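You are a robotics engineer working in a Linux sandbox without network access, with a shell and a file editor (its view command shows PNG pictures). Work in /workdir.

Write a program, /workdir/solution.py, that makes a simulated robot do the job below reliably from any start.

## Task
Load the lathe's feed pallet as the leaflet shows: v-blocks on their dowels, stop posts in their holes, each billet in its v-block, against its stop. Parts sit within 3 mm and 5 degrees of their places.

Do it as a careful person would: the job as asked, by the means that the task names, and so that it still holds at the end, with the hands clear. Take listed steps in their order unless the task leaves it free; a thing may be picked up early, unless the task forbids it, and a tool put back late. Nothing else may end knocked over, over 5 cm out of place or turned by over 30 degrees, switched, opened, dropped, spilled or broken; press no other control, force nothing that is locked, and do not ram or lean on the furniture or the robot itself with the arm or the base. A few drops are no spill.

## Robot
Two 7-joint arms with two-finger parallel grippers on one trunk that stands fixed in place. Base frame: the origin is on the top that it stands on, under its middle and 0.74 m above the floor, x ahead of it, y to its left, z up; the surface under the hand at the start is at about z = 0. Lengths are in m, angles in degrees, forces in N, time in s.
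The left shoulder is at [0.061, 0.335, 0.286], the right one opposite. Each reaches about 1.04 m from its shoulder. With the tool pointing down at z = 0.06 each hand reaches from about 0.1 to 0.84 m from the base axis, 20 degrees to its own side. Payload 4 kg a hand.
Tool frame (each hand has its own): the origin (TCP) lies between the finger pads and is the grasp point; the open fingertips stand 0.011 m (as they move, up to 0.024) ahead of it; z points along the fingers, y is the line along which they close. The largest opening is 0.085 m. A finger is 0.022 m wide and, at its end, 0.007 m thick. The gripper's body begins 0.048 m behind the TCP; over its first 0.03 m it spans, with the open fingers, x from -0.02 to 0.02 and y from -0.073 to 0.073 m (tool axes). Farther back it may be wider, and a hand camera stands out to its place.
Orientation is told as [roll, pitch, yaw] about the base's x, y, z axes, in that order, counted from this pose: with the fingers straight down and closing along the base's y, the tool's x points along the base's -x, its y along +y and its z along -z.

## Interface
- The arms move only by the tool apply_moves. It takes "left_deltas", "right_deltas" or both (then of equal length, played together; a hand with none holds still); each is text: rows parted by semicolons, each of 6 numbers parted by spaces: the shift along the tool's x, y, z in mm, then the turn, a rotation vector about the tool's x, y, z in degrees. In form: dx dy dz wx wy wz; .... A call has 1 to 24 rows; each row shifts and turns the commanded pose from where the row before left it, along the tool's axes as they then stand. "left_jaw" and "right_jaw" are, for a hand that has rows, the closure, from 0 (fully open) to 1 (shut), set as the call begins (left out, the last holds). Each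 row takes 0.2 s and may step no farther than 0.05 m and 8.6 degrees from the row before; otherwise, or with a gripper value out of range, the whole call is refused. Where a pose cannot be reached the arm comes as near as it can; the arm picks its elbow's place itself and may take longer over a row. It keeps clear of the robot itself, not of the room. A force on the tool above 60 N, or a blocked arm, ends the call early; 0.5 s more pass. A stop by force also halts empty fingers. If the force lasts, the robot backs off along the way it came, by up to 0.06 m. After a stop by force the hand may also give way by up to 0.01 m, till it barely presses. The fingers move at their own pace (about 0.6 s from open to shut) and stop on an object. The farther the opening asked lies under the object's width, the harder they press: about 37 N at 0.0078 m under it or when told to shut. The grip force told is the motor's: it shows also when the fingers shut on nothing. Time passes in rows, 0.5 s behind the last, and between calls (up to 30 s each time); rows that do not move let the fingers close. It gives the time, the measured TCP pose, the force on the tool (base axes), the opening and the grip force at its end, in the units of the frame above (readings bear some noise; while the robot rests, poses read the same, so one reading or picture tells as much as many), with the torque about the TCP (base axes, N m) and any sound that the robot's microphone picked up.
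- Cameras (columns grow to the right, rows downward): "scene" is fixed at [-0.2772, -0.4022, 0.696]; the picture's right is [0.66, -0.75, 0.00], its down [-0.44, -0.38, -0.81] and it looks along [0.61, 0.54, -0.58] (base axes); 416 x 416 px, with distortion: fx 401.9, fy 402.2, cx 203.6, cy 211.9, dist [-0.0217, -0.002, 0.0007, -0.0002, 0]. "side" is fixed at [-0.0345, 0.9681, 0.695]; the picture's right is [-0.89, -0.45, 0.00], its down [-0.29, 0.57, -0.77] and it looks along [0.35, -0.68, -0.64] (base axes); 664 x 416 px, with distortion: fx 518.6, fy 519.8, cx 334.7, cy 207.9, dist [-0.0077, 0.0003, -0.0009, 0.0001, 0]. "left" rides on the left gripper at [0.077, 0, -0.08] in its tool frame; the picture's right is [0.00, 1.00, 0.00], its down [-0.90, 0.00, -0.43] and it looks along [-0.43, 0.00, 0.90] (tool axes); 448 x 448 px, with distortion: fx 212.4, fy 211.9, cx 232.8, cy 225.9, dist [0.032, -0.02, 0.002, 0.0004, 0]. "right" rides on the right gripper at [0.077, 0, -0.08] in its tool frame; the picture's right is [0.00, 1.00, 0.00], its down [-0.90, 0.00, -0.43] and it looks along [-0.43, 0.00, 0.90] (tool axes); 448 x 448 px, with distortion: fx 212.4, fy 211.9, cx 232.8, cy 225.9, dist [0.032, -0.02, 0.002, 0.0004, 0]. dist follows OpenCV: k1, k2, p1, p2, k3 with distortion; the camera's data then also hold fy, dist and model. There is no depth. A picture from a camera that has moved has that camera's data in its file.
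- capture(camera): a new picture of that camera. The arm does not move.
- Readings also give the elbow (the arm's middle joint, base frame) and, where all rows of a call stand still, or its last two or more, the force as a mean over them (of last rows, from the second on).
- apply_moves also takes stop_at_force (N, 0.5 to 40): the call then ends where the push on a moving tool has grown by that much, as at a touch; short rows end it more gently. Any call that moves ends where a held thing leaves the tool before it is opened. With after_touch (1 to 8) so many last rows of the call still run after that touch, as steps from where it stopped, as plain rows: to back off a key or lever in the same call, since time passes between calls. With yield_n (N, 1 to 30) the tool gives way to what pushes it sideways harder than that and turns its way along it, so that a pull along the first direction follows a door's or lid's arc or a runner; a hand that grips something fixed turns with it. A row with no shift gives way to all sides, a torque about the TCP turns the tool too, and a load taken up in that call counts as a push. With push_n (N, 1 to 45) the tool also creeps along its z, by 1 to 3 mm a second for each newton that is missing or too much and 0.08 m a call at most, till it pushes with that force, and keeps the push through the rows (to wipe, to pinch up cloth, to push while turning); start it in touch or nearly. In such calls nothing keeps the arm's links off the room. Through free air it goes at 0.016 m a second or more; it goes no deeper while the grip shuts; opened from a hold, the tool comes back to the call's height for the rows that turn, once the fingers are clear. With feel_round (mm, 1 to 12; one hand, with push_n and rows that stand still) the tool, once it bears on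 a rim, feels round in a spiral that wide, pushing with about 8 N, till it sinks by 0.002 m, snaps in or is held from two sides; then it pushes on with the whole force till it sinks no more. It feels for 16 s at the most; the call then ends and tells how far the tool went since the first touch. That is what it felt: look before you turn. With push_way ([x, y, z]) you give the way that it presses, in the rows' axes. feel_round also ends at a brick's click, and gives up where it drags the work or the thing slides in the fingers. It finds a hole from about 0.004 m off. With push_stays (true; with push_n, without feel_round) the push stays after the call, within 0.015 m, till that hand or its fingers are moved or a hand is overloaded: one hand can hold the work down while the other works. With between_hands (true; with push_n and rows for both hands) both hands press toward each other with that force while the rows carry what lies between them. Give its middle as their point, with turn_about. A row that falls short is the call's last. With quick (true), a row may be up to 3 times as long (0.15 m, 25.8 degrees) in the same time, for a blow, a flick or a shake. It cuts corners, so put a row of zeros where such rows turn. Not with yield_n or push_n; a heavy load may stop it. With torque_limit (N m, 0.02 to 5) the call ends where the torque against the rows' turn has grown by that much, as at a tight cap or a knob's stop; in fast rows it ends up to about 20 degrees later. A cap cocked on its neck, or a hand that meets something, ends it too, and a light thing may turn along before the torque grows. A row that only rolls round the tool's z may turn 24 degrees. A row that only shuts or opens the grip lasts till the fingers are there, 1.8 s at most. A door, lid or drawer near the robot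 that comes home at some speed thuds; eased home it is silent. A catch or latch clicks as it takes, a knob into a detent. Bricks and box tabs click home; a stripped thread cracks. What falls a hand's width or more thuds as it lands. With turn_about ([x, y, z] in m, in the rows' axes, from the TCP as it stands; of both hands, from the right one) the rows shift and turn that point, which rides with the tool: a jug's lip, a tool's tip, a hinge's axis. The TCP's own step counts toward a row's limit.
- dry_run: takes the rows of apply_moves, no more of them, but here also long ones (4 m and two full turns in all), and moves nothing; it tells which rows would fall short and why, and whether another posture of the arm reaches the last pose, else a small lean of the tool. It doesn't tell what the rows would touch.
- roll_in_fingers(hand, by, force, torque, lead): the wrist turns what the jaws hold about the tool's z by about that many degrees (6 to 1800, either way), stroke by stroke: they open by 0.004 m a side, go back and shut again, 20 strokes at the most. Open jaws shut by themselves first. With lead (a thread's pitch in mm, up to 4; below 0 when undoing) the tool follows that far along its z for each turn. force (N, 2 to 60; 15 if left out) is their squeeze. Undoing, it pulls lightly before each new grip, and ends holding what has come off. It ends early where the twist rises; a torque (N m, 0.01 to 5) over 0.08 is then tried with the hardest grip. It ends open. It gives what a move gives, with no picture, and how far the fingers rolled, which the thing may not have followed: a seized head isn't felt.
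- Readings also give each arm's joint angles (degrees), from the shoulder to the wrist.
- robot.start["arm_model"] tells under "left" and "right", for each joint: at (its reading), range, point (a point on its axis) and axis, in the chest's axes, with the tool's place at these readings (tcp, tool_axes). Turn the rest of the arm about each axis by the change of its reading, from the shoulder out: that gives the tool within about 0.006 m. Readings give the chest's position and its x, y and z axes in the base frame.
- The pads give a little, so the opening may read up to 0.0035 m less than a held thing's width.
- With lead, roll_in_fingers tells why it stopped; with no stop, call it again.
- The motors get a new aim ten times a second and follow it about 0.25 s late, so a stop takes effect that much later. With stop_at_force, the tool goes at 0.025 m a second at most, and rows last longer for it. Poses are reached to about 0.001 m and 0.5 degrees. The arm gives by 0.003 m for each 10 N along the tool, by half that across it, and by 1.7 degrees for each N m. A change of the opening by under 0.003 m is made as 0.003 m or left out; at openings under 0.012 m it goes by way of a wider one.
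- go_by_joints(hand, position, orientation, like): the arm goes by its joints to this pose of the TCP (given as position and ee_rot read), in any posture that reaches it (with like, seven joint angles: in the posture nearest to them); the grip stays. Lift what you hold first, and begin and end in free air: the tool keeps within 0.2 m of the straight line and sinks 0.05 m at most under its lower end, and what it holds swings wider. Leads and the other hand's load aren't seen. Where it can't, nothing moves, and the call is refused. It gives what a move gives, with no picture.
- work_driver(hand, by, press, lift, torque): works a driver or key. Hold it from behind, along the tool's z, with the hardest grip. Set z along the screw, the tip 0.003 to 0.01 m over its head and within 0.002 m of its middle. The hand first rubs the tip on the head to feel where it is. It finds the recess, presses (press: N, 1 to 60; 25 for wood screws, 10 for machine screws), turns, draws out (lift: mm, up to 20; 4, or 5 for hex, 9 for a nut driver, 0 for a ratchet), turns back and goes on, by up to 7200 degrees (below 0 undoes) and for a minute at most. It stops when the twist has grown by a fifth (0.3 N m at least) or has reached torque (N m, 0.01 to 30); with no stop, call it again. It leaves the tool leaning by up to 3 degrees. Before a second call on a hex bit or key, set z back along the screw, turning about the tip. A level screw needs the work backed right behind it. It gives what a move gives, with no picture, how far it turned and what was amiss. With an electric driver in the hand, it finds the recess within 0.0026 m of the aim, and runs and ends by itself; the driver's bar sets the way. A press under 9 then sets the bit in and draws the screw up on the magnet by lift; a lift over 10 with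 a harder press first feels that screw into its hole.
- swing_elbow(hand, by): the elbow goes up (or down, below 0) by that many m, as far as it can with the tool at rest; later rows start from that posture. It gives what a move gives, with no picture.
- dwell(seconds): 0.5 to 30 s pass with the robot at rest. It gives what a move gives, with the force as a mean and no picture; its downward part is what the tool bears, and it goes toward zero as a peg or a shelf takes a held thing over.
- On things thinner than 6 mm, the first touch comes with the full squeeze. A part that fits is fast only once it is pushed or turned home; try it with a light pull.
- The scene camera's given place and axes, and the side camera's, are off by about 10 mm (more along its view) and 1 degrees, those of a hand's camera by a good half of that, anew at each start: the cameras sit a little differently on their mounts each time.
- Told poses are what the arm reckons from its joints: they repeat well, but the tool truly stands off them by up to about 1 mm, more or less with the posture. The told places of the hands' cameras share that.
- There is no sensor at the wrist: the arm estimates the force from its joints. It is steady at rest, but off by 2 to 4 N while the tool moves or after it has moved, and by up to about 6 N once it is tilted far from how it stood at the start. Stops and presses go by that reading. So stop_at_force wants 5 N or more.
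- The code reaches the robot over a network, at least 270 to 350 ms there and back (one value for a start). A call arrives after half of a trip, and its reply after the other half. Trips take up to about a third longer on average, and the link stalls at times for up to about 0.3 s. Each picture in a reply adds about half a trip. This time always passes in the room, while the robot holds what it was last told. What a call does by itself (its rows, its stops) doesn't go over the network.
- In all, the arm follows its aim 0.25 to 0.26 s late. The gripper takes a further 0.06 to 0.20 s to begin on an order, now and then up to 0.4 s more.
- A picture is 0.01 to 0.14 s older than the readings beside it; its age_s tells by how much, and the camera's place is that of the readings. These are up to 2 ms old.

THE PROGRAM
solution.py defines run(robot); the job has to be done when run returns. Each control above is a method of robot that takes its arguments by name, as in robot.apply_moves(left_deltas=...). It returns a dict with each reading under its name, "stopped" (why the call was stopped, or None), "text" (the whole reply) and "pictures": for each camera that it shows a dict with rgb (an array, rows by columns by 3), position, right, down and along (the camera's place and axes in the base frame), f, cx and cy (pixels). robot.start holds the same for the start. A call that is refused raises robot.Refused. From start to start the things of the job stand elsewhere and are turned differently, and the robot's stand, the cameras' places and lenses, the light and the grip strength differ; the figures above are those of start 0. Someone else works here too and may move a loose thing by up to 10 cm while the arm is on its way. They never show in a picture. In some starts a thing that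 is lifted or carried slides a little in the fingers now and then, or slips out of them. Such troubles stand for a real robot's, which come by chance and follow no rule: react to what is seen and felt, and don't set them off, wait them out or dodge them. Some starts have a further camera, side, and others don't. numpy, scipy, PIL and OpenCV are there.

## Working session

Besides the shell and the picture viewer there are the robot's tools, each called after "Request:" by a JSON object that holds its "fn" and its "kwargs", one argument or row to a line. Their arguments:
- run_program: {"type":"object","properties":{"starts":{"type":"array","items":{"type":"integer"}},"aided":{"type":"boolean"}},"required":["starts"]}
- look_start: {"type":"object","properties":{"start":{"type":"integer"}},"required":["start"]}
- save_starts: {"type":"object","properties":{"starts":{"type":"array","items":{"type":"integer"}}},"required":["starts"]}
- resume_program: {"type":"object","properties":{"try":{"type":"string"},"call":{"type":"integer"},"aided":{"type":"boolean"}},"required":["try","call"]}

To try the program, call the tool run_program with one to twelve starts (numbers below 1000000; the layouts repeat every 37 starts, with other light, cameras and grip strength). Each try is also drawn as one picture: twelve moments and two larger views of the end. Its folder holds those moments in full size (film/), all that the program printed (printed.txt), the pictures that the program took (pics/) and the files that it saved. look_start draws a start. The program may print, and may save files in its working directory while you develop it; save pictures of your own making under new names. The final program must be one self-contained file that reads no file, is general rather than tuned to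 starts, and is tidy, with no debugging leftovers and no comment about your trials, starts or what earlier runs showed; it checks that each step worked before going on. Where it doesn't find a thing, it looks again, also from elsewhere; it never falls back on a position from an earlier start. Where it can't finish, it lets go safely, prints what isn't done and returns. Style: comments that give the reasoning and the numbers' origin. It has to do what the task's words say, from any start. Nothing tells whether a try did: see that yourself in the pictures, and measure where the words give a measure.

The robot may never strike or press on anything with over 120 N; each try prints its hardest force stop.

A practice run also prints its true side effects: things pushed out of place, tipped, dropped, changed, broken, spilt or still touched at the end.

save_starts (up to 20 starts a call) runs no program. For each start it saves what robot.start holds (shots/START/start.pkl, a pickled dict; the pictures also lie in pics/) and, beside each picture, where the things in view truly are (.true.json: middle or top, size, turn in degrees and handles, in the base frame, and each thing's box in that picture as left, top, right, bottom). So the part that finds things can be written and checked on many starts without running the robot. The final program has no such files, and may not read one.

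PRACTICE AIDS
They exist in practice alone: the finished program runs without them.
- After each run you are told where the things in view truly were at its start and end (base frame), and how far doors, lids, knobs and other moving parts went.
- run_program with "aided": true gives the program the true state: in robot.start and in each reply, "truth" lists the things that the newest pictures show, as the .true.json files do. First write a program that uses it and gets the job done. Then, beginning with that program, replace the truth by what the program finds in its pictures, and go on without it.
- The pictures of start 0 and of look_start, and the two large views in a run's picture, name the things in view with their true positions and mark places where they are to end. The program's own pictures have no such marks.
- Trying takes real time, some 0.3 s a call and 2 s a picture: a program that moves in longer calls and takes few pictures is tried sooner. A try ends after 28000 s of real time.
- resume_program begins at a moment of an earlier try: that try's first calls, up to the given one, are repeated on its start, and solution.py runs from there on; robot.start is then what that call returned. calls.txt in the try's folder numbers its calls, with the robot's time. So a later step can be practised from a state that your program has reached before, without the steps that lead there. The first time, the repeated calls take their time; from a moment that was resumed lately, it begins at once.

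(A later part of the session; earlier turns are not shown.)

View /workdir/runs/002_start1/pics/000_side.png

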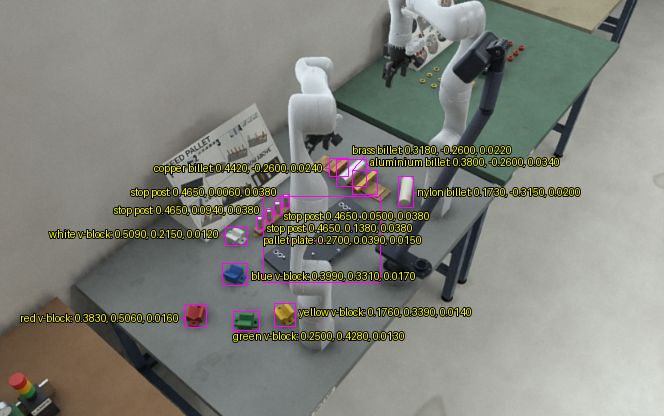

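```bash
cd /workdir; mkdir -p dev; cat > dev/tab.py <<'E'
import json,glob,pickle,numpy as np
for s in range(37):
    T={}
    for f in glob.glob(f'shots/{s}/pics/*.true.json'):
        for t in json.load(open(f))['things']:
            T[(t['name'],tuple(t['centre']))]=t
    d=pickle.load(open(f'shots/{s}/start.pkl','rb'))
    print('START',s,list(d['pictures']), d['left_position'],d['right_position'], d['chest position'], {k:(v['rgb'].shape[:2],v['f']) for k,v in d['pictures'].items()})
    posts=[k[1] for k in T if k[0]=='stop post']
    print('   posts',len(posts),sorted(posts)[0],sorted(posts)[-1])
    print('   '+'; '.join(f"{k[0][:6]}{k[0][-3:]} {k[1][0]:.2f},{k[1][1]:.2f},{k[1][2]:.3f} {T[k]['yaw']:.0f} {T[k]['size'] if s<3 else T[k]['size'][0]}" for k in sorted(T) if k[0]!='stop post'))
E
python3 dev/tab.py | head -c 29000
```

```text
START 0 ['scene', 'right', 'left', 'side'] [0.4447, 0.1164, 0.248] [0.4207, -0.1862, 0.3239] [-0.0001, -0.0001, 0.2857] {'scene': ((416, 416), 401.9), 'right': ((448, 448), 212.4), 'left': ((448, 448), 212.4), 'side': ((416, 664), 518.6)}
   posts 5 (0.465, 0.112, 0.038) (0.465, 0.288, 0.038)
   aluminlet 0.38,-0.11,0.034 -90 [0.12, 0.045, 0.045]; blue vock 0.46,0.55,0.017 -5 [0.048, 0.074, 0.033]; brass let 0.32,-0.11,0.022 -90 [0.12, 0.025, 0.025]; copperlet 0.51,-0.00,0.014 -122 [0.08, 0.028, 0.028]; green ock 0.38,0.65,0.013 -13 [0.048, 0.074, 0.026]; nylon let 0.26,-0.11,0.031 -90 [0.12, 0.04, 0.04]; palletate 0.23,0.21,0.015 -93 [0.392, 0.166, 0.03]; red v-ock 0.59,0.59,0.016 -19 [0.048, 0.074, 0.031]; steel let 0.47,-0.24,0.016 100 [0.08, 0.032, 0.032]; white ock 0.46,0.39,0.012 30 [0.048, 0.074, 0.025]; yellowock 0.26,0.47,0.014 -79 [0.048, 0.074, 0.028]
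START 1 ['scene', 'right', 'left', 'side'] [0.3716, -0.0581, 0.2694] [0.3572, -0.4773, 0.3356] [0.0001, -0.0, 0.2858] {'scene': ((416, 416), 356.6), 'right': ((448, 448), 212.4), 'left': ((448, 448), 212.4), 'side': ((416, 664), 554.7)}
   posts 5 (0.465, -0.038, 0.038) (0.465, 0.138, 0.038)
   aluminlet 0.38,-0.26,0.034 -90 [0.12, 0.045, 0.045]; blue vock 0.40,0.33,0.017 104 [0.048, 0.074, 0.033]; brass let 0.32,-0.26,0.022 -90 [0.12, 0.025, 0.025]; copperlet 0.44,-0.26,0.024 -90 [0.08, 0.028, 0.028]; green ock 0.25,0.43,0.013 -57 [0.048, 0.074, 0.026]; nylon let 0.17,-0.32,0.020 118 [0.12, 0.04, 0.04]; palletate 0.27,0.04,0.015 -97 [0.392, 0.166, 0.03]; red v-ock 0.38,0.51,0.016 -148 [0.048, 0.074, 0.031]; steel let 0.46,-0.13,0.016 130 [0.08, 0.032, 0.032]; white ock 0.51,0.21,0.012 -83 [0.048, 0.074, 0.025]; yellowock 0.18,0.34,0.014 76 [0.048, 0.074, 0.028]
START 2 ['scene', 'right', 'left', 'side'] [0.5403, 0.0627, 0.3139] [0.4529, -0.3007, 0.2565] [0.0002, 0.0, 0.2859] {'scene': ((416, 416), 398.9), 'right': ((448, 448), 212.4), 'left': ((448, 448), 212.4), 'side': ((416, 664), 365.0)}
   posts 5 (0.415, 0.062, 0.038) (0.415, 0.238, 0.038)
   aluminlet 0.33,-0.16,0.034 -90 [0.12, 0.045, 0.045]; blue vock 0.42,0.42,0.017 -164 [0.048, 0.074, 0.033]; brass let 0.27,-0.16,0.022 -90 [0.12, 0.025, 0.025]; copperlet 0.39,-0.16,0.024 -90 [0.08, 0.028, 0.028]; green ock 0.20,0.53,0.013 27 [0.048, 0.074, 0.026]; nylon let 0.21,-0.16,0.031 -90 [0.12, 0.04, 0.04]; palletate 0.25,0.13,0.015 -82 [0.392, 0.166, 0.03]; red v-ock 0.35,0.63,0.016 73 [0.048, 0.074, 0.031]; steel let 0.40,-0.04,0.016 -99 [0.08, 0.032, 0.032]; white ock 0.44,0.32,0.012 -53 [0.048, 0.074, 0.025]; yellowock 0.30,0.41,0.014 15 [0.048, 0.074, 0.028]
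START 3 ['scene', 'right', 'left', 'side'] [0.4314, 0.1591, 0.2574] [0.4252, -0.1751, 0.2602] [0.0002, -0.0, 0.2859] {'scene': ((416, 416), 378.9), 'right': ((448, 448), 212.4), 'left': ((448, 448), 212.4), 'side': ((416, 664), 554.7)}
   posts 5 (0.465, 0.112, 0.038) (0.465, 0.288, 0.038)
   aluminlet 0.38,-0.11,0.034 -90 0.12; blue vock 0.45,0.50,0.017 -128 0.048; brass let 0.32,-0.11,0.022 -90 0.12; copperlet 0.44,-0.11,0.024 -90 0.08; green ock 0.31,0.58,0.013 20 0.048; nylon let 0.24,-0.21,0.020 -93 0.12; palletate 0.27,0.22,0.015 87 0.392; red v-ock 0.62,0.55,0.016 -48 0.048; steel let 0.53,0.01,0.016 23 0.08; white ock 0.45,0.36,0.012 -114 0.048; yellowock 0.29,0.49,0.014 -95 0.048
START 4 ['scene', 'right', 'left', 'side'] [0.4558, 0.0566, 0.2478] [0.3814, -0.2568, 0.3457] [-0.0001, 0.0, 0.2859] {'scene': ((416, 416), 426.5), 'right': ((448, 448), 212.4), 'left': ((448, 448), 212.4), 'side': ((416, 664), 382.2)}
   posts 5 (0.465, 0.012, 0.038) (0.465, 0.188, 0.038)
   aluminlet 0.38,-0.21,0.034 -90 0.12; blue vock 0.40,0.39,0.017 -72 0.048; brass let 0.32,-0.21,0.022 -90 0.12; copperlet 0.47,-0.11,0.014 -14 0.08; green ock 0.39,0.56,0.013 -26 0.048; nylon let 0.26,-0.21,0.031 -90 0.12; palletate 0.28,0.11,0.015 102 0.392; red v-ock 0.51,0.47,0.016 -71 0.048; steel let 0.66,-0.19,0.016 -135 0.08; white ock 0.49,0.28,0.012 125 0.048; yellowock 0.18,0.39,0.014 177 0.048
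START 5 ['scene', 'right', 'left', 'side'] [0.4643, 0.2825, 0.2532] [0.4441, -0.1194, 0.3239] [0.0, -0.0002, 0.2859] {'scene': ((416, 416), 366.0), 'right': ((448, 448), 212.4), 'left': ((448, 448), 212.4), 'side': ((416, 664), 367.6)}
   posts 5 (0.462, -0.115, 0.038) (0.638, -0.115, 0.038)
   aluminlet 0.24,-0.03,0.034 -180 0.12; blue vock 0.83,-0.10,0.017 150 0.048; brass let 0.18,0.03,0.019 -175 0.12; copperlet 0.38,-0.14,0.014 152 0.08; green ock 0.97,0.09,0.013 -102 0.048; nylon let 0.19,0.12,0.020 86 0.12; palletate 0.54,0.15,0.015 -95 0.392; red v-ock 0.89,-0.24,0.016 -14 0.048; steel let 0.14,-0.15,0.016 159 0.08; white ock 0.73,-0.05,0.012 -34 0.048; yellowock 0.71,0.06,0.014 107 0.048
START 6 ['scene', 'right', 'left', 'side'] [0.5353, 0.0923, 0.2417] [0.451, -0.3041, 0.2764] [0.0, -0.0001, 0.2859] {'scene': ((416, 416), 378.9), 'right': ((448, 448), 212.4), 'left': ((448, 448), 212.4), 'side': ((416, 664), 554.7)}
   posts 5 (0.465, 0.012, 0.038) (0.465, 0.188, 0.038)
   aluminlet 0.38,-0.21,0.034 -90 0.12; blue vock 0.44,0.40,0.017 -97 0.048; brass let 0.32,-0.21,0.022 -90 0.12; copperlet 0.48,-0.08,0.014 -85 0.08; green ock 0.22,0.52,0.013 -54 0.048; nylon let 0.26,-0.21,0.031 -90 0.12; palletate 0.28,0.11,0.015 -82 0.392; red v-ock 0.46,0.52,0.016 62 0.048; steel let 0.63,-0.17,0.016 -164 0.08; white ock 0.46,0.28,0.012 37 0.048; yellowock 0.20,0.39,0.014 82 0.048
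START 7 ['scene', 'right', 'left', 'side'] [0.4149, 0.1973, 0.3455] [0.5049, -0.2014, 0.2444] [0.0001, -0.0002, 0.2857] {'scene': ((416, 416), 435.8), 'right': ((448, 448), 212.4), 'left': ((448, 448), 212.4), 'side': ((416, 664), 554.7)}
   posts 5 (0.465, 0.112, 0.038) (0.465, 0.288, 0.038)
   aluminlet 0.38,-0.11,0.034 -90 0.12; blue vock 0.47,0.50,0.017 -92 0.048; brass let 0.32,-0.11,0.022 -90 0.12; copperlet 0.44,-0.11,0.024 -90 0.08; green ock 0.36,0.47,0.013 172 0.048; nylon let 0.16,-0.10,0.020 -28 0.12; palletate 0.27,0.18,0.015 -111 0.392; red v-ock 0.54,0.60,0.016 -24 0.048; steel let 0.52,0.02,0.016 -48 0.08; white ock 0.48,0.38,0.012 -143 0.048; yellowock 0.21,0.46,0.014 -94 0.048
START 8 ['scene', 'right', 'left', 'side'] [0.5436, -0.0055, 0.3332] [0.4417, -0.6345, 0.3226] [0.0001, -0.0, 0.2859] {'scene': ((416, 416), 551.1), 'right': ((448, 448), 212.4), 'left': ((448, 448), 212.4), 'side': ((416, 664), 554.7)}
   posts 5 (0.465, -0.088, 0.038) (0.465, 0.088, 0.038)
   aluminlet 0.38,-0.31,0.034 -90 0.12; blue vock 0.56,0.28,0.017 52 0.048; brass let 0.32,-0.31,0.022 -90 0.12; copperlet 0.44,-0.31,0.024 -90 0.08; green ock 0.45,0.35,0.013 -71 0.048; nylon let 0.26,-0.31,0.031 -90 0.12; palletate 0.25,-0.02,0.015 71 0.392; red v-ock 0.62,0.39,0.016 162 0.048; steel let 0.50,-0.18,0.016 93 0.08; white ock 0.44,0.22,0.012 1 0.048; yellowock 0.33,0.32,0.014 50 0.048
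START 9 ['scene', 'right', 'left', 'side'] [0.5413, 0.0457, 0.3425] [0.5314, -0.4422, 0.2454] [-0.0001, 0.0001, 0.286] {'scene': ((416, 416), 351.4), 'right': ((448, 448), 212.4), 'left': ((448, 448), 212.4), 'side': ((416, 664), 554.7)}
   posts 5 (0.415, 0.012, 0.038) (0.415, 0.188, 0.038)
   aluminlet 0.33,-0.21,0.034 -90 0.12; blue vock 0.49,0.40,0.017 -107 0.048; brass let 0.27,-0.21,0.022 -90 0.12; copperlet 0.44,-0.11,0.014 69 0.08; green ock 0.15,0.54,0.013 92 0.048; nylon let 0.12,-0.13,0.020 105 0.12; palletate 0.27,0.11,0.015 -86 0.392; red v-ock 0.40,0.56,0.016 47 0.048; steel let 0.45,-0.21,0.027 -90 0.08; white ock 0.43,0.29,0.012 -86 0.048; yellowock 0.33,0.40,0.014 -42 0.048
START 10 ['scene', 'right', 'left', 'side'] [0.5426, 0.0279, 0.2833] [0.4989, -0.3349, 0.2447] [0.0, -0.0002, 0.2859] {'scene': ((416, 416), 383.4), 'right': ((448, 448), 212.4), 'left': ((448, 448), 212.4), 'side': ((416, 664), 449.0)}
   posts 5 (0.415, 0.012, 0.038) (0.415, 0.188, 0.038)
   aluminlet 0.33,-0.21,0.034 -90 0.12; blue vock 0.40,0.41,0.017 -95 0.048; brass let 0.27,-0.21,0.022 -90 0.12; copperlet 0.45,-0.10,0.014 -42 0.08; green ock 0.18,0.52,0.013 -142 0.048; nylon let 0.05,-0.22,0.020 -84 0.12; palletate 0.25,0.08,0.015 -96 0.392; red v-ock 0.49,0.51,0.016 -96 0.048; steel let 0.51,-0.22,0.021 22 0.08; white ock 0.42,0.28,0.012 -74 0.048; yellowock 0.24,0.34,0.014 -49 0.048
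START 11 ['scene', 'right', 'left', 'side'] [0.4365, 0.1458, 0.2792] [0.4857, -0.2442, 0.2887] [-0.0002, 0.0, 0.2857] {'scene': ((416, 416), 551.1), 'right': ((448, 448), 212.4), 'left': ((448, 448), 212.4), 'side': ((416, 664), 375.8)}
   posts 5 (0.465, 0.112, 0.038) (0.465, 0.288, 0.038)
   aluminlet 0.40,-0.20,0.023 175 0.12; blue vock 0.45,0.49,0.017 -79 0.048; brass let 0.32,-0.11,0.022 -90 0.12; copperlet 0.44,-0.11,0.024 -90 0.08; green ock 0.28,0.69,0.013 76 0.048; nylon let 0.20,-0.15,0.020 -74 0.12; palletate 0.29,0.20,0.015 -91 0.392; red v-ock 0.51,0.64,0.016 -155 0.048; steel let 0.45,-0.00,0.016 -125 0.08; white ock 0.43,0.39,0.012 8 0.048; yellowock 0.25,0.49,0.014 -80 0.048
START 12 ['scene', 'right', 'left', 'side'] [0.4573, 0.0484, 0.2605] [0.4933, -0.4248, 0.3438] [0.0001, 0.0, 0.2859] {'scene': ((416, 416), 551.1), 'right': ((448, 448), 212.4), 'left': ((448, 448), 212.4), 'side': ((416, 664), 522.6)}
   posts 5 (0.465, 0.012, 0.038) (0.465, 0.188, 0.038)
   aluminlet 0.38,-0.21,0.034 -90 0.12; blue vock 0.52,0.38,0.017 -87 0.048; brass let 0.32,-0.21,0.022 -90 0.12; copperlet 0.44,-0.21,0.024 -90 0.08; green ock 0.36,0.61,0.013 -105 0.048; nylon let 0.13,-0.11,0.020 37 0.12; palletate 0.29,0.12,0.015 -84 0.392; red v-ock 0.54,0.46,0.016 -73 0.048; steel let 0.47,-0.10,0.016 -108 0.08; white ock 0.46,0.28,0.012 5 0.048; yellowock 0.30,0.45,0.014 -84 0.048
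START 13 ['scene', 'right', 'left', 'side'] [0.5379, 0.0777, 0.3185] [0.3744, -0.2668, 0.3183] [-0.0002, -0.0, 0.2857] {'scene': ((416, 416), 377.6), 'right': ((448, 448), 212.4), 'left': ((448, 448), 212.4), 'side': ((416, 664), 375.0)}
   posts 5 (0.465, 0.112, 0.038) (0.465, 0.288, 0.038)
   aluminlet 0.34,-0.10,0.032 -100 0.12; blue vock 0.45,0.47,0.017 -100 0.048; brass let 0.29,-0.27,0.013 178 0.12; copperlet 0.51,-0.22,0.014 -40 0.08; green ock 0.34,0.69,0.013 -106 0.048; nylon let 0.21,-0.22,0.020 -2 0.12; palletate 0.22,0.22,0.015 95 0.392; red v-ock 0.51,0.59,0.016 -20 0.048; steel let 0.59,-0.10,0.016 -48 0.08; white ock 0.41,0.38,0.012 -83 0.048; yellowock 0.31,0.48,0.014 -71 0.048
START 14 ['scene', 'right', 'left', 'side'] [0.5358, 0.0897, 0.2982] [0.5085, -0.3593, 0.3082] [0.0001, 0.0001, 0.286] {'scene': ((416, 416), 524.8), 'right': ((448, 448), 212.4), 'left': ((448, 448), 212.4), 'side': ((416, 664), 367.5)}
   posts 5 (0.465, 0.012, 0.038) (0.465, 0.188, 0.038)
   aluminlet 0.38,-0.21,0.034 -90 0.12; blue vock 0.49,0.38,0.017 -71 0.048; brass let 0.32,-0.21,0.022 -90 0.12; copperlet 0.48,-0.13,0.014 -177 0.08; green ock 0.34,0.56,0.013 78 0.048; nylon let 0.19,-0.26,0.020 163 0.12; palletate 0.33,0.10,0.015 -91 0.392; red v-ock 0.40,0.43,0.016 11 0.048; steel let 0.51,-0.08,0.016 -20 0.08; white ock 0.48,0.25,0.012 -79 0.048; yellowock 0.18,0.37,0.014 129 0.048
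START 15 ['scene', 'right', 'left', 'side'] [0.447, 0.1092, 0.2663] [0.4503, -0.3044, 0.3091] [-0.0001, -0.0, 0.2859] {'scene': ((416, 416), 399.9), 'right': ((448, 448), 212.4), 'left': ((448, 448), 212.4), 'side': ((416, 664), 379.4)}
   posts 5 (0.415, 0.062, 0.038) (0.415, 0.238, 0.038)
   aluminlet 0.33,-0.16,0.034 -90 0.12; blue vock 0.47,0.43,0.017 113 0.048; brass let 0.27,-0.16,0.022 -90 0.12; copperlet 0.39,-0.16,0.024 -90 0.08; green ock 0.12,0.52,0.013 142 0.048; nylon let 0.18,-0.25,0.020 5 0.12; palletate 0.26,0.15,0.015 90 0.392; red v-ock 0.35,0.57,0.016 -33 0.048; steel let 0.54,-0.12,0.016 -50 0.08; white ock 0.45,0.32,0.012 143 0.048; yellowock 0.32,0.41,0.014 102 0.048
START 16 ['scene', 'right', 'left', 'side'] [0.4397, 0.1344, 0.3398] [0.4544, -0.2979, 0.3301] [0.0, -0.0, 0.2859] {'scene': ((416, 416), 414.1), 'right': ((448, 448), 212.4), 'left': ((448, 448), 212.4), 'side': ((416, 664), 390.2)}
   posts 5 (0.465, 0.112, 0.038) (0.465, 0.288, 0.038)
   aluminlet 0.38,-0.11,0.034 -90 0.12; blue vock 0.42,0.50,0.017 -64 0.048; brass let 0.32,-0.11,0.022 -90 0.12; copperlet 0.44,-0.22,0.014 -170 0.08; green ock 0.32,0.62,0.013 -65 0.048; nylon let 0.26,-0.11,0.031 -90 0.12; palletate 0.29,0.21,0.015 80 0.392; red v-ock 0.56,0.55,0.016 -174 0.048; steel let 0.63,-0.09,0.016 87 0.08; white ock 0.49,0.38,0.012 -36 0.048; yellowock 0.20,0.51,0.014 87 0.048
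START 17 ['scene', 'right', 'left', 'side'] [0.4377, 0.1411, 0.2517] [0.4929, -0.2285, 0.2799] [-0.0001, 0.0001, 0.2859] {'scene': ((416, 416), 384.4), 'right': ((448, 448), 212.4), 'left': ((448, 448), 212.4), 'side': ((416, 664), 554.7)}
   posts 5 (0.465, 0.112, 0.038) (0.465, 0.288, 0.038)
   aluminlet 0.38,-0.11,0.034 -90 0.12; blue vock 0.60,0.53,0.017 -155 0.048; brass let 0.32,-0.11,0.022 -90 0.12; copperlet 0.47,0.01,0.014 103 0.08; green ock 0.22,0.61,0.013 13 0.048; nylon let 0.18,-0.15,0.024 -156 0.12; palletate 0.26,0.19,0.015 -85 0.392; red v-ock 0.46,0.61,0.016 -126 0.048; steel let 0.59,-0.07,0.016 143 0.08; white ock 0.46,0.46,0.012 150 0.048; yellowock 0.35,0.46,0.014 129 0.048
START 18 ['scene', 'right', 'left', 'side'] [0.436, 0.1473, 0.336] [0.4895, -0.2354, 0.2603] [0.0001, 0.0001, 0.2858] {'scene': ((416, 416), 551.1), 'right': ((448, 448), 212.4), 'left': ((448, 448), 212.4), 'side': ((416, 664), 366.0)}
   posts 5 (0.465, 0.112, 0.038) (0.465, 0.288, 0.038)
   aluminlet 0.38,-0.11,0.034 -90 0.12; blue vock 0.42,0.49,0.017 -92 0.048; brass let 0.32,-0.11,0.022 -90 0.12; copperlet 0.47,-0.21,0.014 -54 0.08; green ock 0.48,0.63,0.013 126 0.048; nylon let 0.27,-0.21,0.020 -100 0.12; palletate 0.33,0.19,0.015 -87 0.392; red v-ock 0.59,0.60,0.016 -145 0.048; steel let 0.47,0.02,0.016 39 0.08; white ock 0.49,0.40,0.012 138 0.048; yellowock 0.27,0.45,0.014 88 0.048
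START 19 ['scene', 'right', 'left', 'side'] [0.4331, 0.155, 0.277] [0.4169, -0.1936, 0.3435] [-0.0001, 0.0001, 0.2857] {'scene': ((416, 416), 396.0), 'right': ((448, 448), 212.4), 'left': ((448, 448), 212.4), 'side': ((416, 664), 373.1)}
   posts 5 (0.465, 0.112, 0.038) (0.465, 0.288, 0.038)
   aluminlet 0.38,-0.11,0.034 -90 0.12; blue vock 0.54,0.47,0.017 -125 0.048; brass let 0.32,-0.11,0.022 -90 0.12; copperlet 0.44,-0.11,0.024 -90 0.08; green ock 0.24,0.46,0.013 69 0.048; nylon let 0.26,-0.11,0.031 -90 0.12; palletate 0.28,0.18,0.015 76 0.392; red v-ock 0.50,0.64,0.016 78 0.048; steel let 0.49,0.01,0.016 -98 0.08; white ock 0.49,0.37,0.012 98 0.048; yellowock 0.41,0.49,0.014 -72 0.048
START 20 ['scene', 'right', 'left', 'side'] [0.5434, 0.0131, 0.2912] [0.4243, -0.3399, 0.3094] [-0.0, -0.0, 0.2856] {'scene': ((416, 416), 398.1), 'right': ((448, 448), 212.4), 'left': ((448, 448), 212.4), 'side': ((416, 664), 554.7)}
   posts 5 (0.465, 0.012, 0.038) (0.465, 0.188, 0.038)
   aluminlet 0.38,-0.21,0.034 -90 0.12; blue vock 0.41,0.40,0.017 -157 0.048; brass let 0.32,-0.21,0.022 -90 0.12; copperlet 0.46,-0.07,0.014 157 0.08; green ock 0.32,0.48,0.013 95 0.048; nylon let 0.26,-0.21,0.031 -90 0.12; palletate 0.30,0.07,0.015 -93 0.392; red v-ock 0.58,0.45,0.016 34 0.048; steel let 0.59,-0.24,0.016 -144 0.08; white ock 0.46,0.29,0.012 180 0.048; yellowock 0.26,0.34,0.014 -25 0.048
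START 21 ['scene', 'right', 'left', 'side'] [0.4176, 0.1923, 0.2924] [0.4072, -0.215, 0.3449] [0.0, -0.0002, 0.2859] {'scene': ((416, 416), 358.9), 'right': ((448, 448), 212.4), 'left': ((448, 448), 212.4), 'side': ((416, 664), 413.4)}
   posts 5 (0.465, 0.112, 0.038) (0.465, 0.288, 0.038)
   aluminlet 0.38,-0.11,0.034 -90 0.12; blue vock 0.42,0.48,0.017 -112 0.048; brass let 0.32,-0.11,0.022 -90 0.12; copperlet 0.49,-0.01,0.014 -73 0.08; green ock 0.32,0.60,0.013 104 0.048; nylon let 0.12,-0.28,0.020 134 0.12; palletate 0.27,0.20,0.015 -80 0.392; red v-ock 0.56,0.53,0.016 15 0.048; steel let 0.60,-0.08,0.016 -67 0.08; white ock 0.44,0.38,0.012 37 0.048; yellowock 0.24,0.48,0.014 125 0.048
START 22 ['scene', 'right', 'left', 'side'] [0.4187, 0.1899, 0.2615] [0.4191, -0.19, 0.347] [0.0, 0.0, 0.2858] {'scene': ((416, 416), 394.2), 'right': ((448, 448), 212.4), 'left': ((448, 448), 212.4), 'side': ((416, 664), 554.7)}
   posts 5 (0.465, 0.112, 0.038) (0.465, 0.288, 0.038)
   aluminlet 0.38,-0.11,0.034 -90 0.12; blue vock 0.45,0.53,0.017 141 0.048; brass let 0.32,-0.11,0.022 -90 0.12; copperlet 0.50,-0.01,0.014 38 0.08; green ock 0.29,0.47,0.013 -12 0.048; nylon let 0.18,-0.23,0.020 130 0.12; palletate 0.33,0.19,0.015 -92 0.392; red v-ock 0.48,0.63,0.016 125 0.048; steel let 0.56,-0.11,0.020 -130 0.08; white ock 0.48,0.42,0.012 171 0.048; yellowock 0.20,0.47,0.014 -137 0.048
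START 23 ['scene', 'right', 'left', 'side'] [0.4432, 0.1241, 0.2563] [0.4644, -0.2836, 0.2964] [-0.0001, -0.0001, 0.286] {'scene': ((416, 416), 385.1), 'right': ((448, 448), 212.4), 'left': ((448, 448), 212.4), 'side': ((416, 664), 491.6)}
   posts 5 (0.465, 0.112, 0.038) (0.465, 0.288, 0.038)
   aluminlet 0.38,-0.11,0.034 -90 0.12; blue vock 0.45,0.51,0.017 -122 0.048; brass let 0.32,-0.11,0.022 -90 0.12; copperlet 0.47,-0.13,0.022 -89 0.08; green ock 0.16,0.48,0.013 86 0.048; nylon let 0.09,-0.06,0.020 -110 0.12; palletate 0.27,0.22,0.015 -102 0.392; red v-ock 0.36,0.66,0.016 17 0.048; steel let 0.60,-0.21,0.016 98 0.08; white ock 0.46,0.41,0.012 98 0.048; yellowock 0.34,0.50,0.014 -82 0.048
START 24 ['scene', 'right', 'left', 'side'] [0.5413, 0.0478, 0.3092] [0.5157, -0.418, 0.2724] [-0.0001, 0.0001, 0.2858] {'scene': ((416, 416), 393.6), 'right': ((448, 448), 212.4), 'left': ((448, 448), 212.4), 'side': ((416, 664), 554.7)}
   posts 5 (0.415, 0.062, 0.038) (0.415, 0.238, 0.038)
   aluminlet 0.33,-0.16,0.034 -90 0.12; blue vock 0.48,0.40,0.017 -97 0.048; brass let 0.25,-0.14,0.021 78 0.12; copperlet 0.39,-0.16,0.024 -90 0.08; green ock 0.28,0.54,0.013 -1 0.048; nylon let 0.13,-0.18,0.020 130 0.12; palletate 0.22,0.17,0.015 -86 0.392; red v-ock 0.44,0.55,0.016 47 0.048; steel let 0.45,-0.21,0.023 -92 0.08; white ock 0.41,0.31,0.012 -161 0.048; yellowock 0.14,0.43,0.014 166 0.048
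START 25 ['scene', 'right', 'left', 'side'] [0.4122, 0.2036, 0.2945] [0.4722, -0.2693, 0.3022] [0.0001, 0.0002, 0.2858] {'scene': ((416, 416), 390.4), 'right': ((448, 448), 212.4), 'left': ((448, 448), 212.4), 'side': ((416, 664), 554.7)}
   posts 5 (0.465, 0.112, 0.038) (0.465, 0.288, 0.038)
   aluminlet 0.38,-0.11,0.034 -90 0.12; blue vock 0.46,0.49,0.017 -65 0.048; brass let 0.32,-0.11,0.022 -90 0.12; copperlet 0.47,-0.04,0.018 85 0.08; green ock 0.21,0.59,0.013 165 0.048; nylon let 0.09,-0.04,0.020 -123 0.12; palletate 0.31,0.21,0.015 -89 0.392; red v-ock 0.40,0.64,0.016 59 0.048; steel let 0.64,-0.12,0.016 111 0.08; white ock 0.47,0.39,0.012 10 0.048; yellowock 0.17,0.48,0.014 -139 0.048
START 26 ['scene', 'right', 'left', 'side'] [0.5769, 0.067, 0.2438] [0.4347, -0.3266, 0.2646] [0.0, 0.0, 0.2859] {'scene': ((416, 416), 551.1), 'right': ((448, 448), 212.4), 'left': ((448, 448), 212.4), 'side': ((416, 664), 400.5)}
   posts 5 (0.415, 0.012, 0.038) (0.415, 0.188, 0.038)
   aluminlet 0.33,-0.31,0.023 -1 0.12; blue vock 0.42,0.36,0.017 -108 0.048; brass let 0.27,-0.21,0.022 -90 0.12; copperlet 0.39,-0.21,0.024 -90 0.08; green ock 0.11,0.43,0.013 -170 0.048; nylon let 0.17,-0.15,0.020 14 0.12; palletate 0.26,0.10,0.015 -90 0.392; red v-ock 0.30,0.57,0.016 -13 0.048; steel let 0.45,-0.05,0.016 -168 0.08; white ock 0.44,0.26,0.012 -128 0.048; yellowock 0.25,0.38,0.014 -19 0.048
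START 27 ['scene', 'right', 'left', 'side'] [0.4502, 0.0919, 0.2745] [0.4785, -0.2579, 0.252] [-0.0001, -0.0001, 0.2859] {'scene': ((416, 416), 443.6), 'right': ((448, 448), 212.4), 'left': ((448, 448), 212.4), 'side': ((416, 664), 554.7)}
   posts 5 (0.465, 0.062, 0.038) (0.465, 0.238, 0.038)
   aluminlet 0.38,-0.20,0.032 -95 0.12; blue vock 0.40,0.49,0.017 -128 0.048; brass let 0.32,-0.16,0.022 -90 0.12; copperlet 0.44,-0.16,0.024 -90 0.08; green ock 0.15,0.54,0.013 158 0.048; nylon let 0.16,-0.09,0.020 97 0.12; palletate 0.30,0.15,0.015 -92 0.392; red v-ock 0.52,0.59,0.016 -172 0.048; steel let 0.51,-0.03,0.016 -8 0.08; white ock 0.46,0.38,0.012 68 0.048; yellowock 0.30,0.45,0.014 -156 0.048
START 28 ['scene', 'right', 'left', 'side'] [0.5424, -0.0429, 0.2823] [0.3925, -0.3753, 0.3409] [-0.0, -0.0, 0.2859] {'scene': ((416, 416), 383.4), 'right': ((448, 448), 212.4), 'left': ((448, 448), 212.4), 'side': ((416, 664), 502.1)}
   posts 5 (0.465, 0.012, 0.038) (0.465, 0.188, 0.038)
   aluminlet 0.38,-0.21,0.034 -90 0.12; blue vock 0.44,0.41,0.017 -76 0.048; brass let 0.32,-0.21,0.022 -90 0.12; copperlet 0.41,-0.33,0.014 -163 0.08; green ock 0.36,0.50,0.013 -45 0.048; nylon let 0.20,-0.25,0.020 146 0.12; palletate 0.26,0.10,0.015 111 0.392; red v-ock 0.48,0.52,0.016 126 0.048; steel let 0.53,-0.19,0.026 -91 0.08; white ock 0.47,0.31,0.012 -5 0.048; yellowock 0.24,0.38,0.014 -79 0.048
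START 29 ['scene', 'right', 'left', 'side'] [0.3668, 0.084, 0.3384] [0.4832, -0.2483, 0.2838] [-0.0001, -0.0, 0.2859] {'scene': ((416, 416), 408.0), 'right': ((448, 448), 212.4), 'left': ((448, 448), 212.4), 'side': ((416, 664), 554.7)}
   posts 5 (0.465, 0.112, 0.038) (0.465, 0.288, 0.038)
   aluminlet 0.38,-0.11,0.034 -90 0.12; blue vock 0.46,0.47,0.017 8 0.048; brass let 0.32,-0.11,0.022 -90 0.12; copperlet 0.44,-0.11,0.024 -90 0.08; green ock 0.39,0.59,0.013 -74 0.048; nylon let 0.19,-0.14,0.020 -41 0.12; palletate 0.29,0.19,0.015 -91 0.392; red v-ock 0.60,0.55,0.016 43 0.048; steel let 0.56,-0.10,0.021 -27 0.08; white ock 0.45,0.37,0.012 52 0.048; yellowock 0.26,0.46,0.014 -147 0.048
START 30 ['scene', 'right', 'left', 'side'] [0.5362, 0.2266, 0.2444] [0.4782, -0.258, 0.2497] [0.0001, 0.0001, 0.2857] {'scene': ((416, 416), 363.4), 'right': ((448, 448), 212.4), 'left': ((448, 448), 212.4), 'side': ((416, 664), 384.9)}
   posts 5 (0.465, 0.112, 0.038) (0.465, 0.288, 0.038)
   aluminlet 0.41,-0.19,0.023 19 0.12; blue vock 0.60,0.46,0.017 -21 0.048; brass let 0.32,-0.11,0.022 -90 0.12; copperlet 0.47,-0.03,0.014 63 0.08; green ock 0.33,0.70,0.013 172 0.048; nylon let 0.26,-0.09,0.031 -91 0.12; palletate 0.25,0.20,0.015 92 0.392; red v-ock 0.44,0.65,0.016 -165 0.048; steel let 0.62,-0.14,0.016 -61 0.08; white ock 0.50,0.37,0.012 135 0.048; yellowock 0.27,0.49,0.014 -52 0.048
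START 31 ['scene', 'right', 'left', 'side'] [0.4786, 0.257, 0.3085] [0.4849, -0.2459, 0.2884] [0.0, -0.0, 0.2857] {'scene': ((416, 416), 434.2), 'right': ((448, 448), 212.4), 'left': ((448, 448), 212.4), 'side': ((416, 664), 414.0)}
   posts 5 (0.465, 0.112, 0.038) (0.465, 0.288, 0.038)
   aluminlet 0.38,-0.11,0.034 -90 0.12; blue vock 0.48,0.48,0.017 -16 0.048; brass let 0.32,-0.11,0.022 -90 0.12; copperlet 0.45,0.04,0.014 -138 0.08; green ock 0.24,0.65,0.013 -124 0.048; nylon let 0.21,-0.02,0.020 -168 0.12; palletate 0.30,0.21,0.015 -87 0.392; red v-ock 0.48,0.59,0.016 141 0.048; steel let 0.50,-0.11,0.027 -90 0.08; white ock 0.54,0.37,0.012 -150 0.048; yellowock 0.24,0.49,0.014 -87 0.048
START 32 ['scene', 'right', 'left', 'side'] [0.3753, 0.0292, 0.2676] [0.4907, -0.5079, 0.2514] [-0.0002, 0.0001, 0.2859] {'scene': ((416, 416), 372.8), 'right': ((448, 448), 212.4), 'left': ((448, 448), 212.4), 'side': ((416, 664), 554.7)}
   posts 5 (0.465, 0.012, 0.038) (0.465, 0.188, 0.038)
   aluminlet 0.38,-0.21,0.034 -90 0.12; blue vock 0.48,0.38,0.017 -97 0.048; brass let 0.32,-0.23,0.022 -90 0.12; copperlet 0.46,-0.12,0.014 50 0.08; green ock 0.38,0.36,0.013 -173 0.048; nylon let 0.18,-0.17,0.020 34 0.12; palletate 0.31,0.10,0.015 -90 0.392; red v-ock 0.46,0.50,0.016 -19 0.048; steel let 0.56,-0.29,0.016 -163 0.08; white ock 0.52,0.26,0.012 180 0.048; yellowock 0.15,0.26,0.014 176 0.048
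START 33 ['scene', 'right', 'left', 'side'] [0.4423, 0.1266, 0.3183] [0.4667, -0.2778, 0.3116] [0.0001, -0.0001, 0.2857] {'scene': ((416, 416), 388.9), 'right': ((448, 448), 212.4), 'left': ((448, 448), 212.4), 'side': ((416, 664), 377.0)}
   posts 5 (0.465, 0.112, 0.038) (0.465, 0.288, 0.038)
   aluminlet 0.38,-0.11,0.034 -90 0.12; blue vock 0.41,0.45,0.017 69 0.048; brass let 0.32,-0.11,0.022 -90 0.12; copperlet 0.49,-0.20,0.014 -38 0.08; green ock 0.41,0.58,0.013 17 0.048; nylon let 0.25,-0.28,0.020 -163 0.12; palletate 0.31,0.18,0.015 -78 0.392; red v-ock 0.56,0.53,0.016 82 0.048; steel let 0.62,-0.11,0.016 -123 0.08; white ock 0.51,0.41,0.012 -162 0.048; yellowock 0.30,0.49,0.014 -142 0.048
START 34 ['scene', 'right', 'left', 'side'] [0.4367, 0.1446, 0.3401] [0.4083, -0.21, 0.351] [-0.0, -0.0002, 0.2859] {'scene': ((416, 416), 440.7), 'right': ((448, 448), 212.4), 'left': ((448, 448), 212.4), 'side': ((416, 664), 554.7)}
   posts 5 (0.465, 0.112, 0.038) (0.465, 0.288, 0.038)
   aluminlet 0.38,-0.11,0.034 -90 0.12; blue vock 0.41,0.50,0.017 -160 0.048; brass let 0.32,-0.11,0.022 -90 0.12; copperlet 0.58,-0.16,0.014 -41 0.08; green ock 0.29,0.59,0.013 16 0.048; nylon let 0.23,-0.18,0.020 149 0.12; palletate 0.28,0.19,0.015 -95 0.392; red v-ock 0.51,0.56,0.016 -74 0.048; steel let 0.50,0.00,0.016 25 0.08; white ock 0.50,0.36,0.012 -83 0.048; yellowock 0.30,0.47,0.014 -102 0.048
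START 35 ['scene', 'right', 'left', 'side'] [0.4392, 0.1354, 0.3175] [0.479, -0.2567, 0.268] [0.0003, -0.0, 0.2858] {'scene': ((416, 416), 393.4), 'right': ((448, 448), 212.4), 'left': ((448, 448), 212.4), 'side': ((416, 664), 554.7)}
   posts 5 (0.465, 0.112, 0.038) (0.465, 0.288, 0.038)
   aluminlet 0.38,-0.11,0.034 -90 0.12; blue vock 0.52,0.49,0.017 -83 0.048; brass let 0.30,-0.19,0.017 -76 0.12; copperlet 0.44,-0.15,0.023 -88 0.08; green ock 0.42,0.64,0.013 8 0.048; nylon let 0.18,-0.16,0.020 -50 0.12; palletate 0.31,0.21,0.015 -97 0.392; red v-ock 0.53,0.60,0.016 -10 0.048; steel let 0.46,0.00,0.016 118 0.08; white ock 0.39,0.51,0.012 -106 0.048; yellowock 0.22,0.50,0.014 -56 0.048
START 36 ['scene', 'right', 'left', 'side'] [0.5427, 0.0385, 0.2847] [0.5224, -0.4099, 0.2421] [-0.0, 0.0002, 0.286] {'scene': ((416, 416), 409.0), 'right': ((448, 448), 212.4), 'left': ((448, 448), 212.4), 'side': ((416, 664), 554.7)}
   posts 5 (0.465, 0.012, 0.038) (0.465, 0.188, 0.038)
   aluminlet 0.38,-0.21,0.034 -90 0.12; blue vock 0.47,0.38,0.017 -94 0.048; brass let 0.32,-0.21,0.022 -90 0.12; copperlet 0.47,-0.10,0.014 -46 0.08; green ock 0.25,0.50,0.013 122 0.048; nylon let 0.19,-0.25,0.020 -107 0.12; palletate 0.31,0.06,0.015 -90 0.392; red v-ock 0.38,0.46,0.016 9 0.048; steel let 0.50,-0.21,0.027 -90 0.08; white ock 0.46,0.27,0.012 145 0.048; yellowock 0.27,0.36,0.014 -160 0.048
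```

```bash
cd /workdir; python3 -c "
import cv2,numpy as np
a=cv2.imread('shots/0/pics/000_side.png'); a=cv2.resize(a,None,fx=2.4,fy=2.4,interpolation=cv2.INTER_CUBIC); cv2.imwrite('dev/a.png',a)
"
```

```text
(no output)
```

View /workdir/dev/a.png

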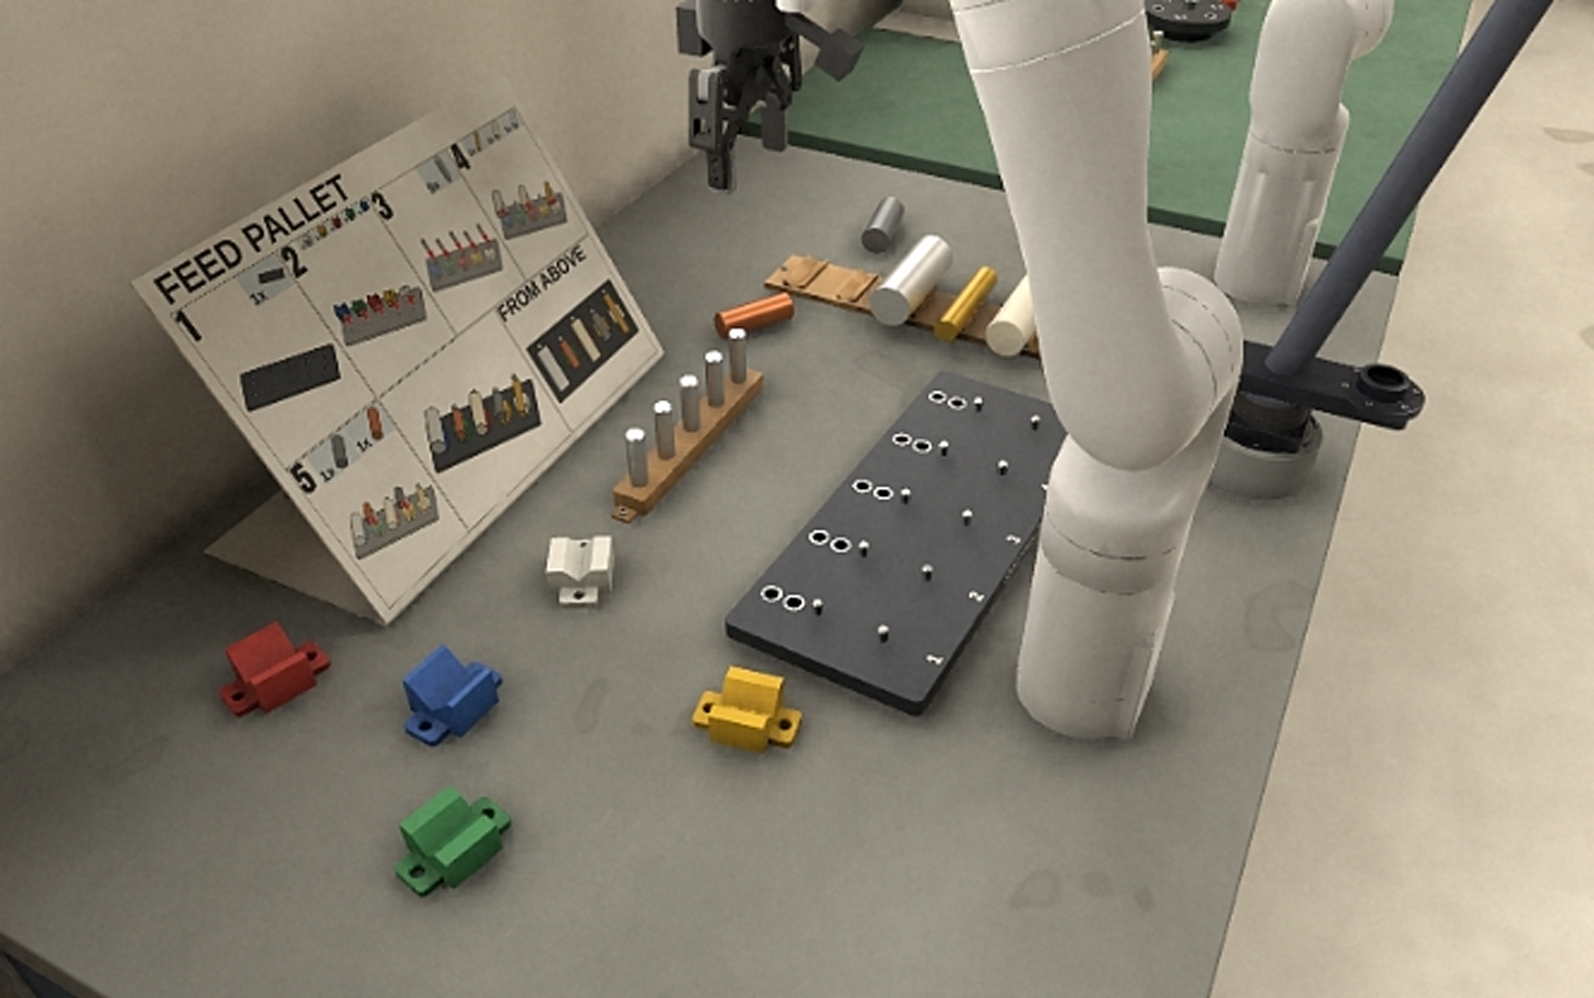

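```bash
cd /workdir; python3 -c "
import cv2,numpy as np
for k,ss in enumerate([range(0,12),range(12,24),range(24,37)]):
    ims=[]
    for s in ss:
        a=cv2.imread(f'shots/{s}/pics/000_side.png'); a=cv2.resize(a,(664,416)); cv2.putText(a,str(s),(5,25),0,1,(0,0,255),2); ims.append(a)
    ims=ims[:12]
    cv2.imwrite(f'dev/side{k}.png',np.vstack([np.hstack(ims[i:i+3]) for i in range(0,12,3)]))
"
```

```text
(no output)
```

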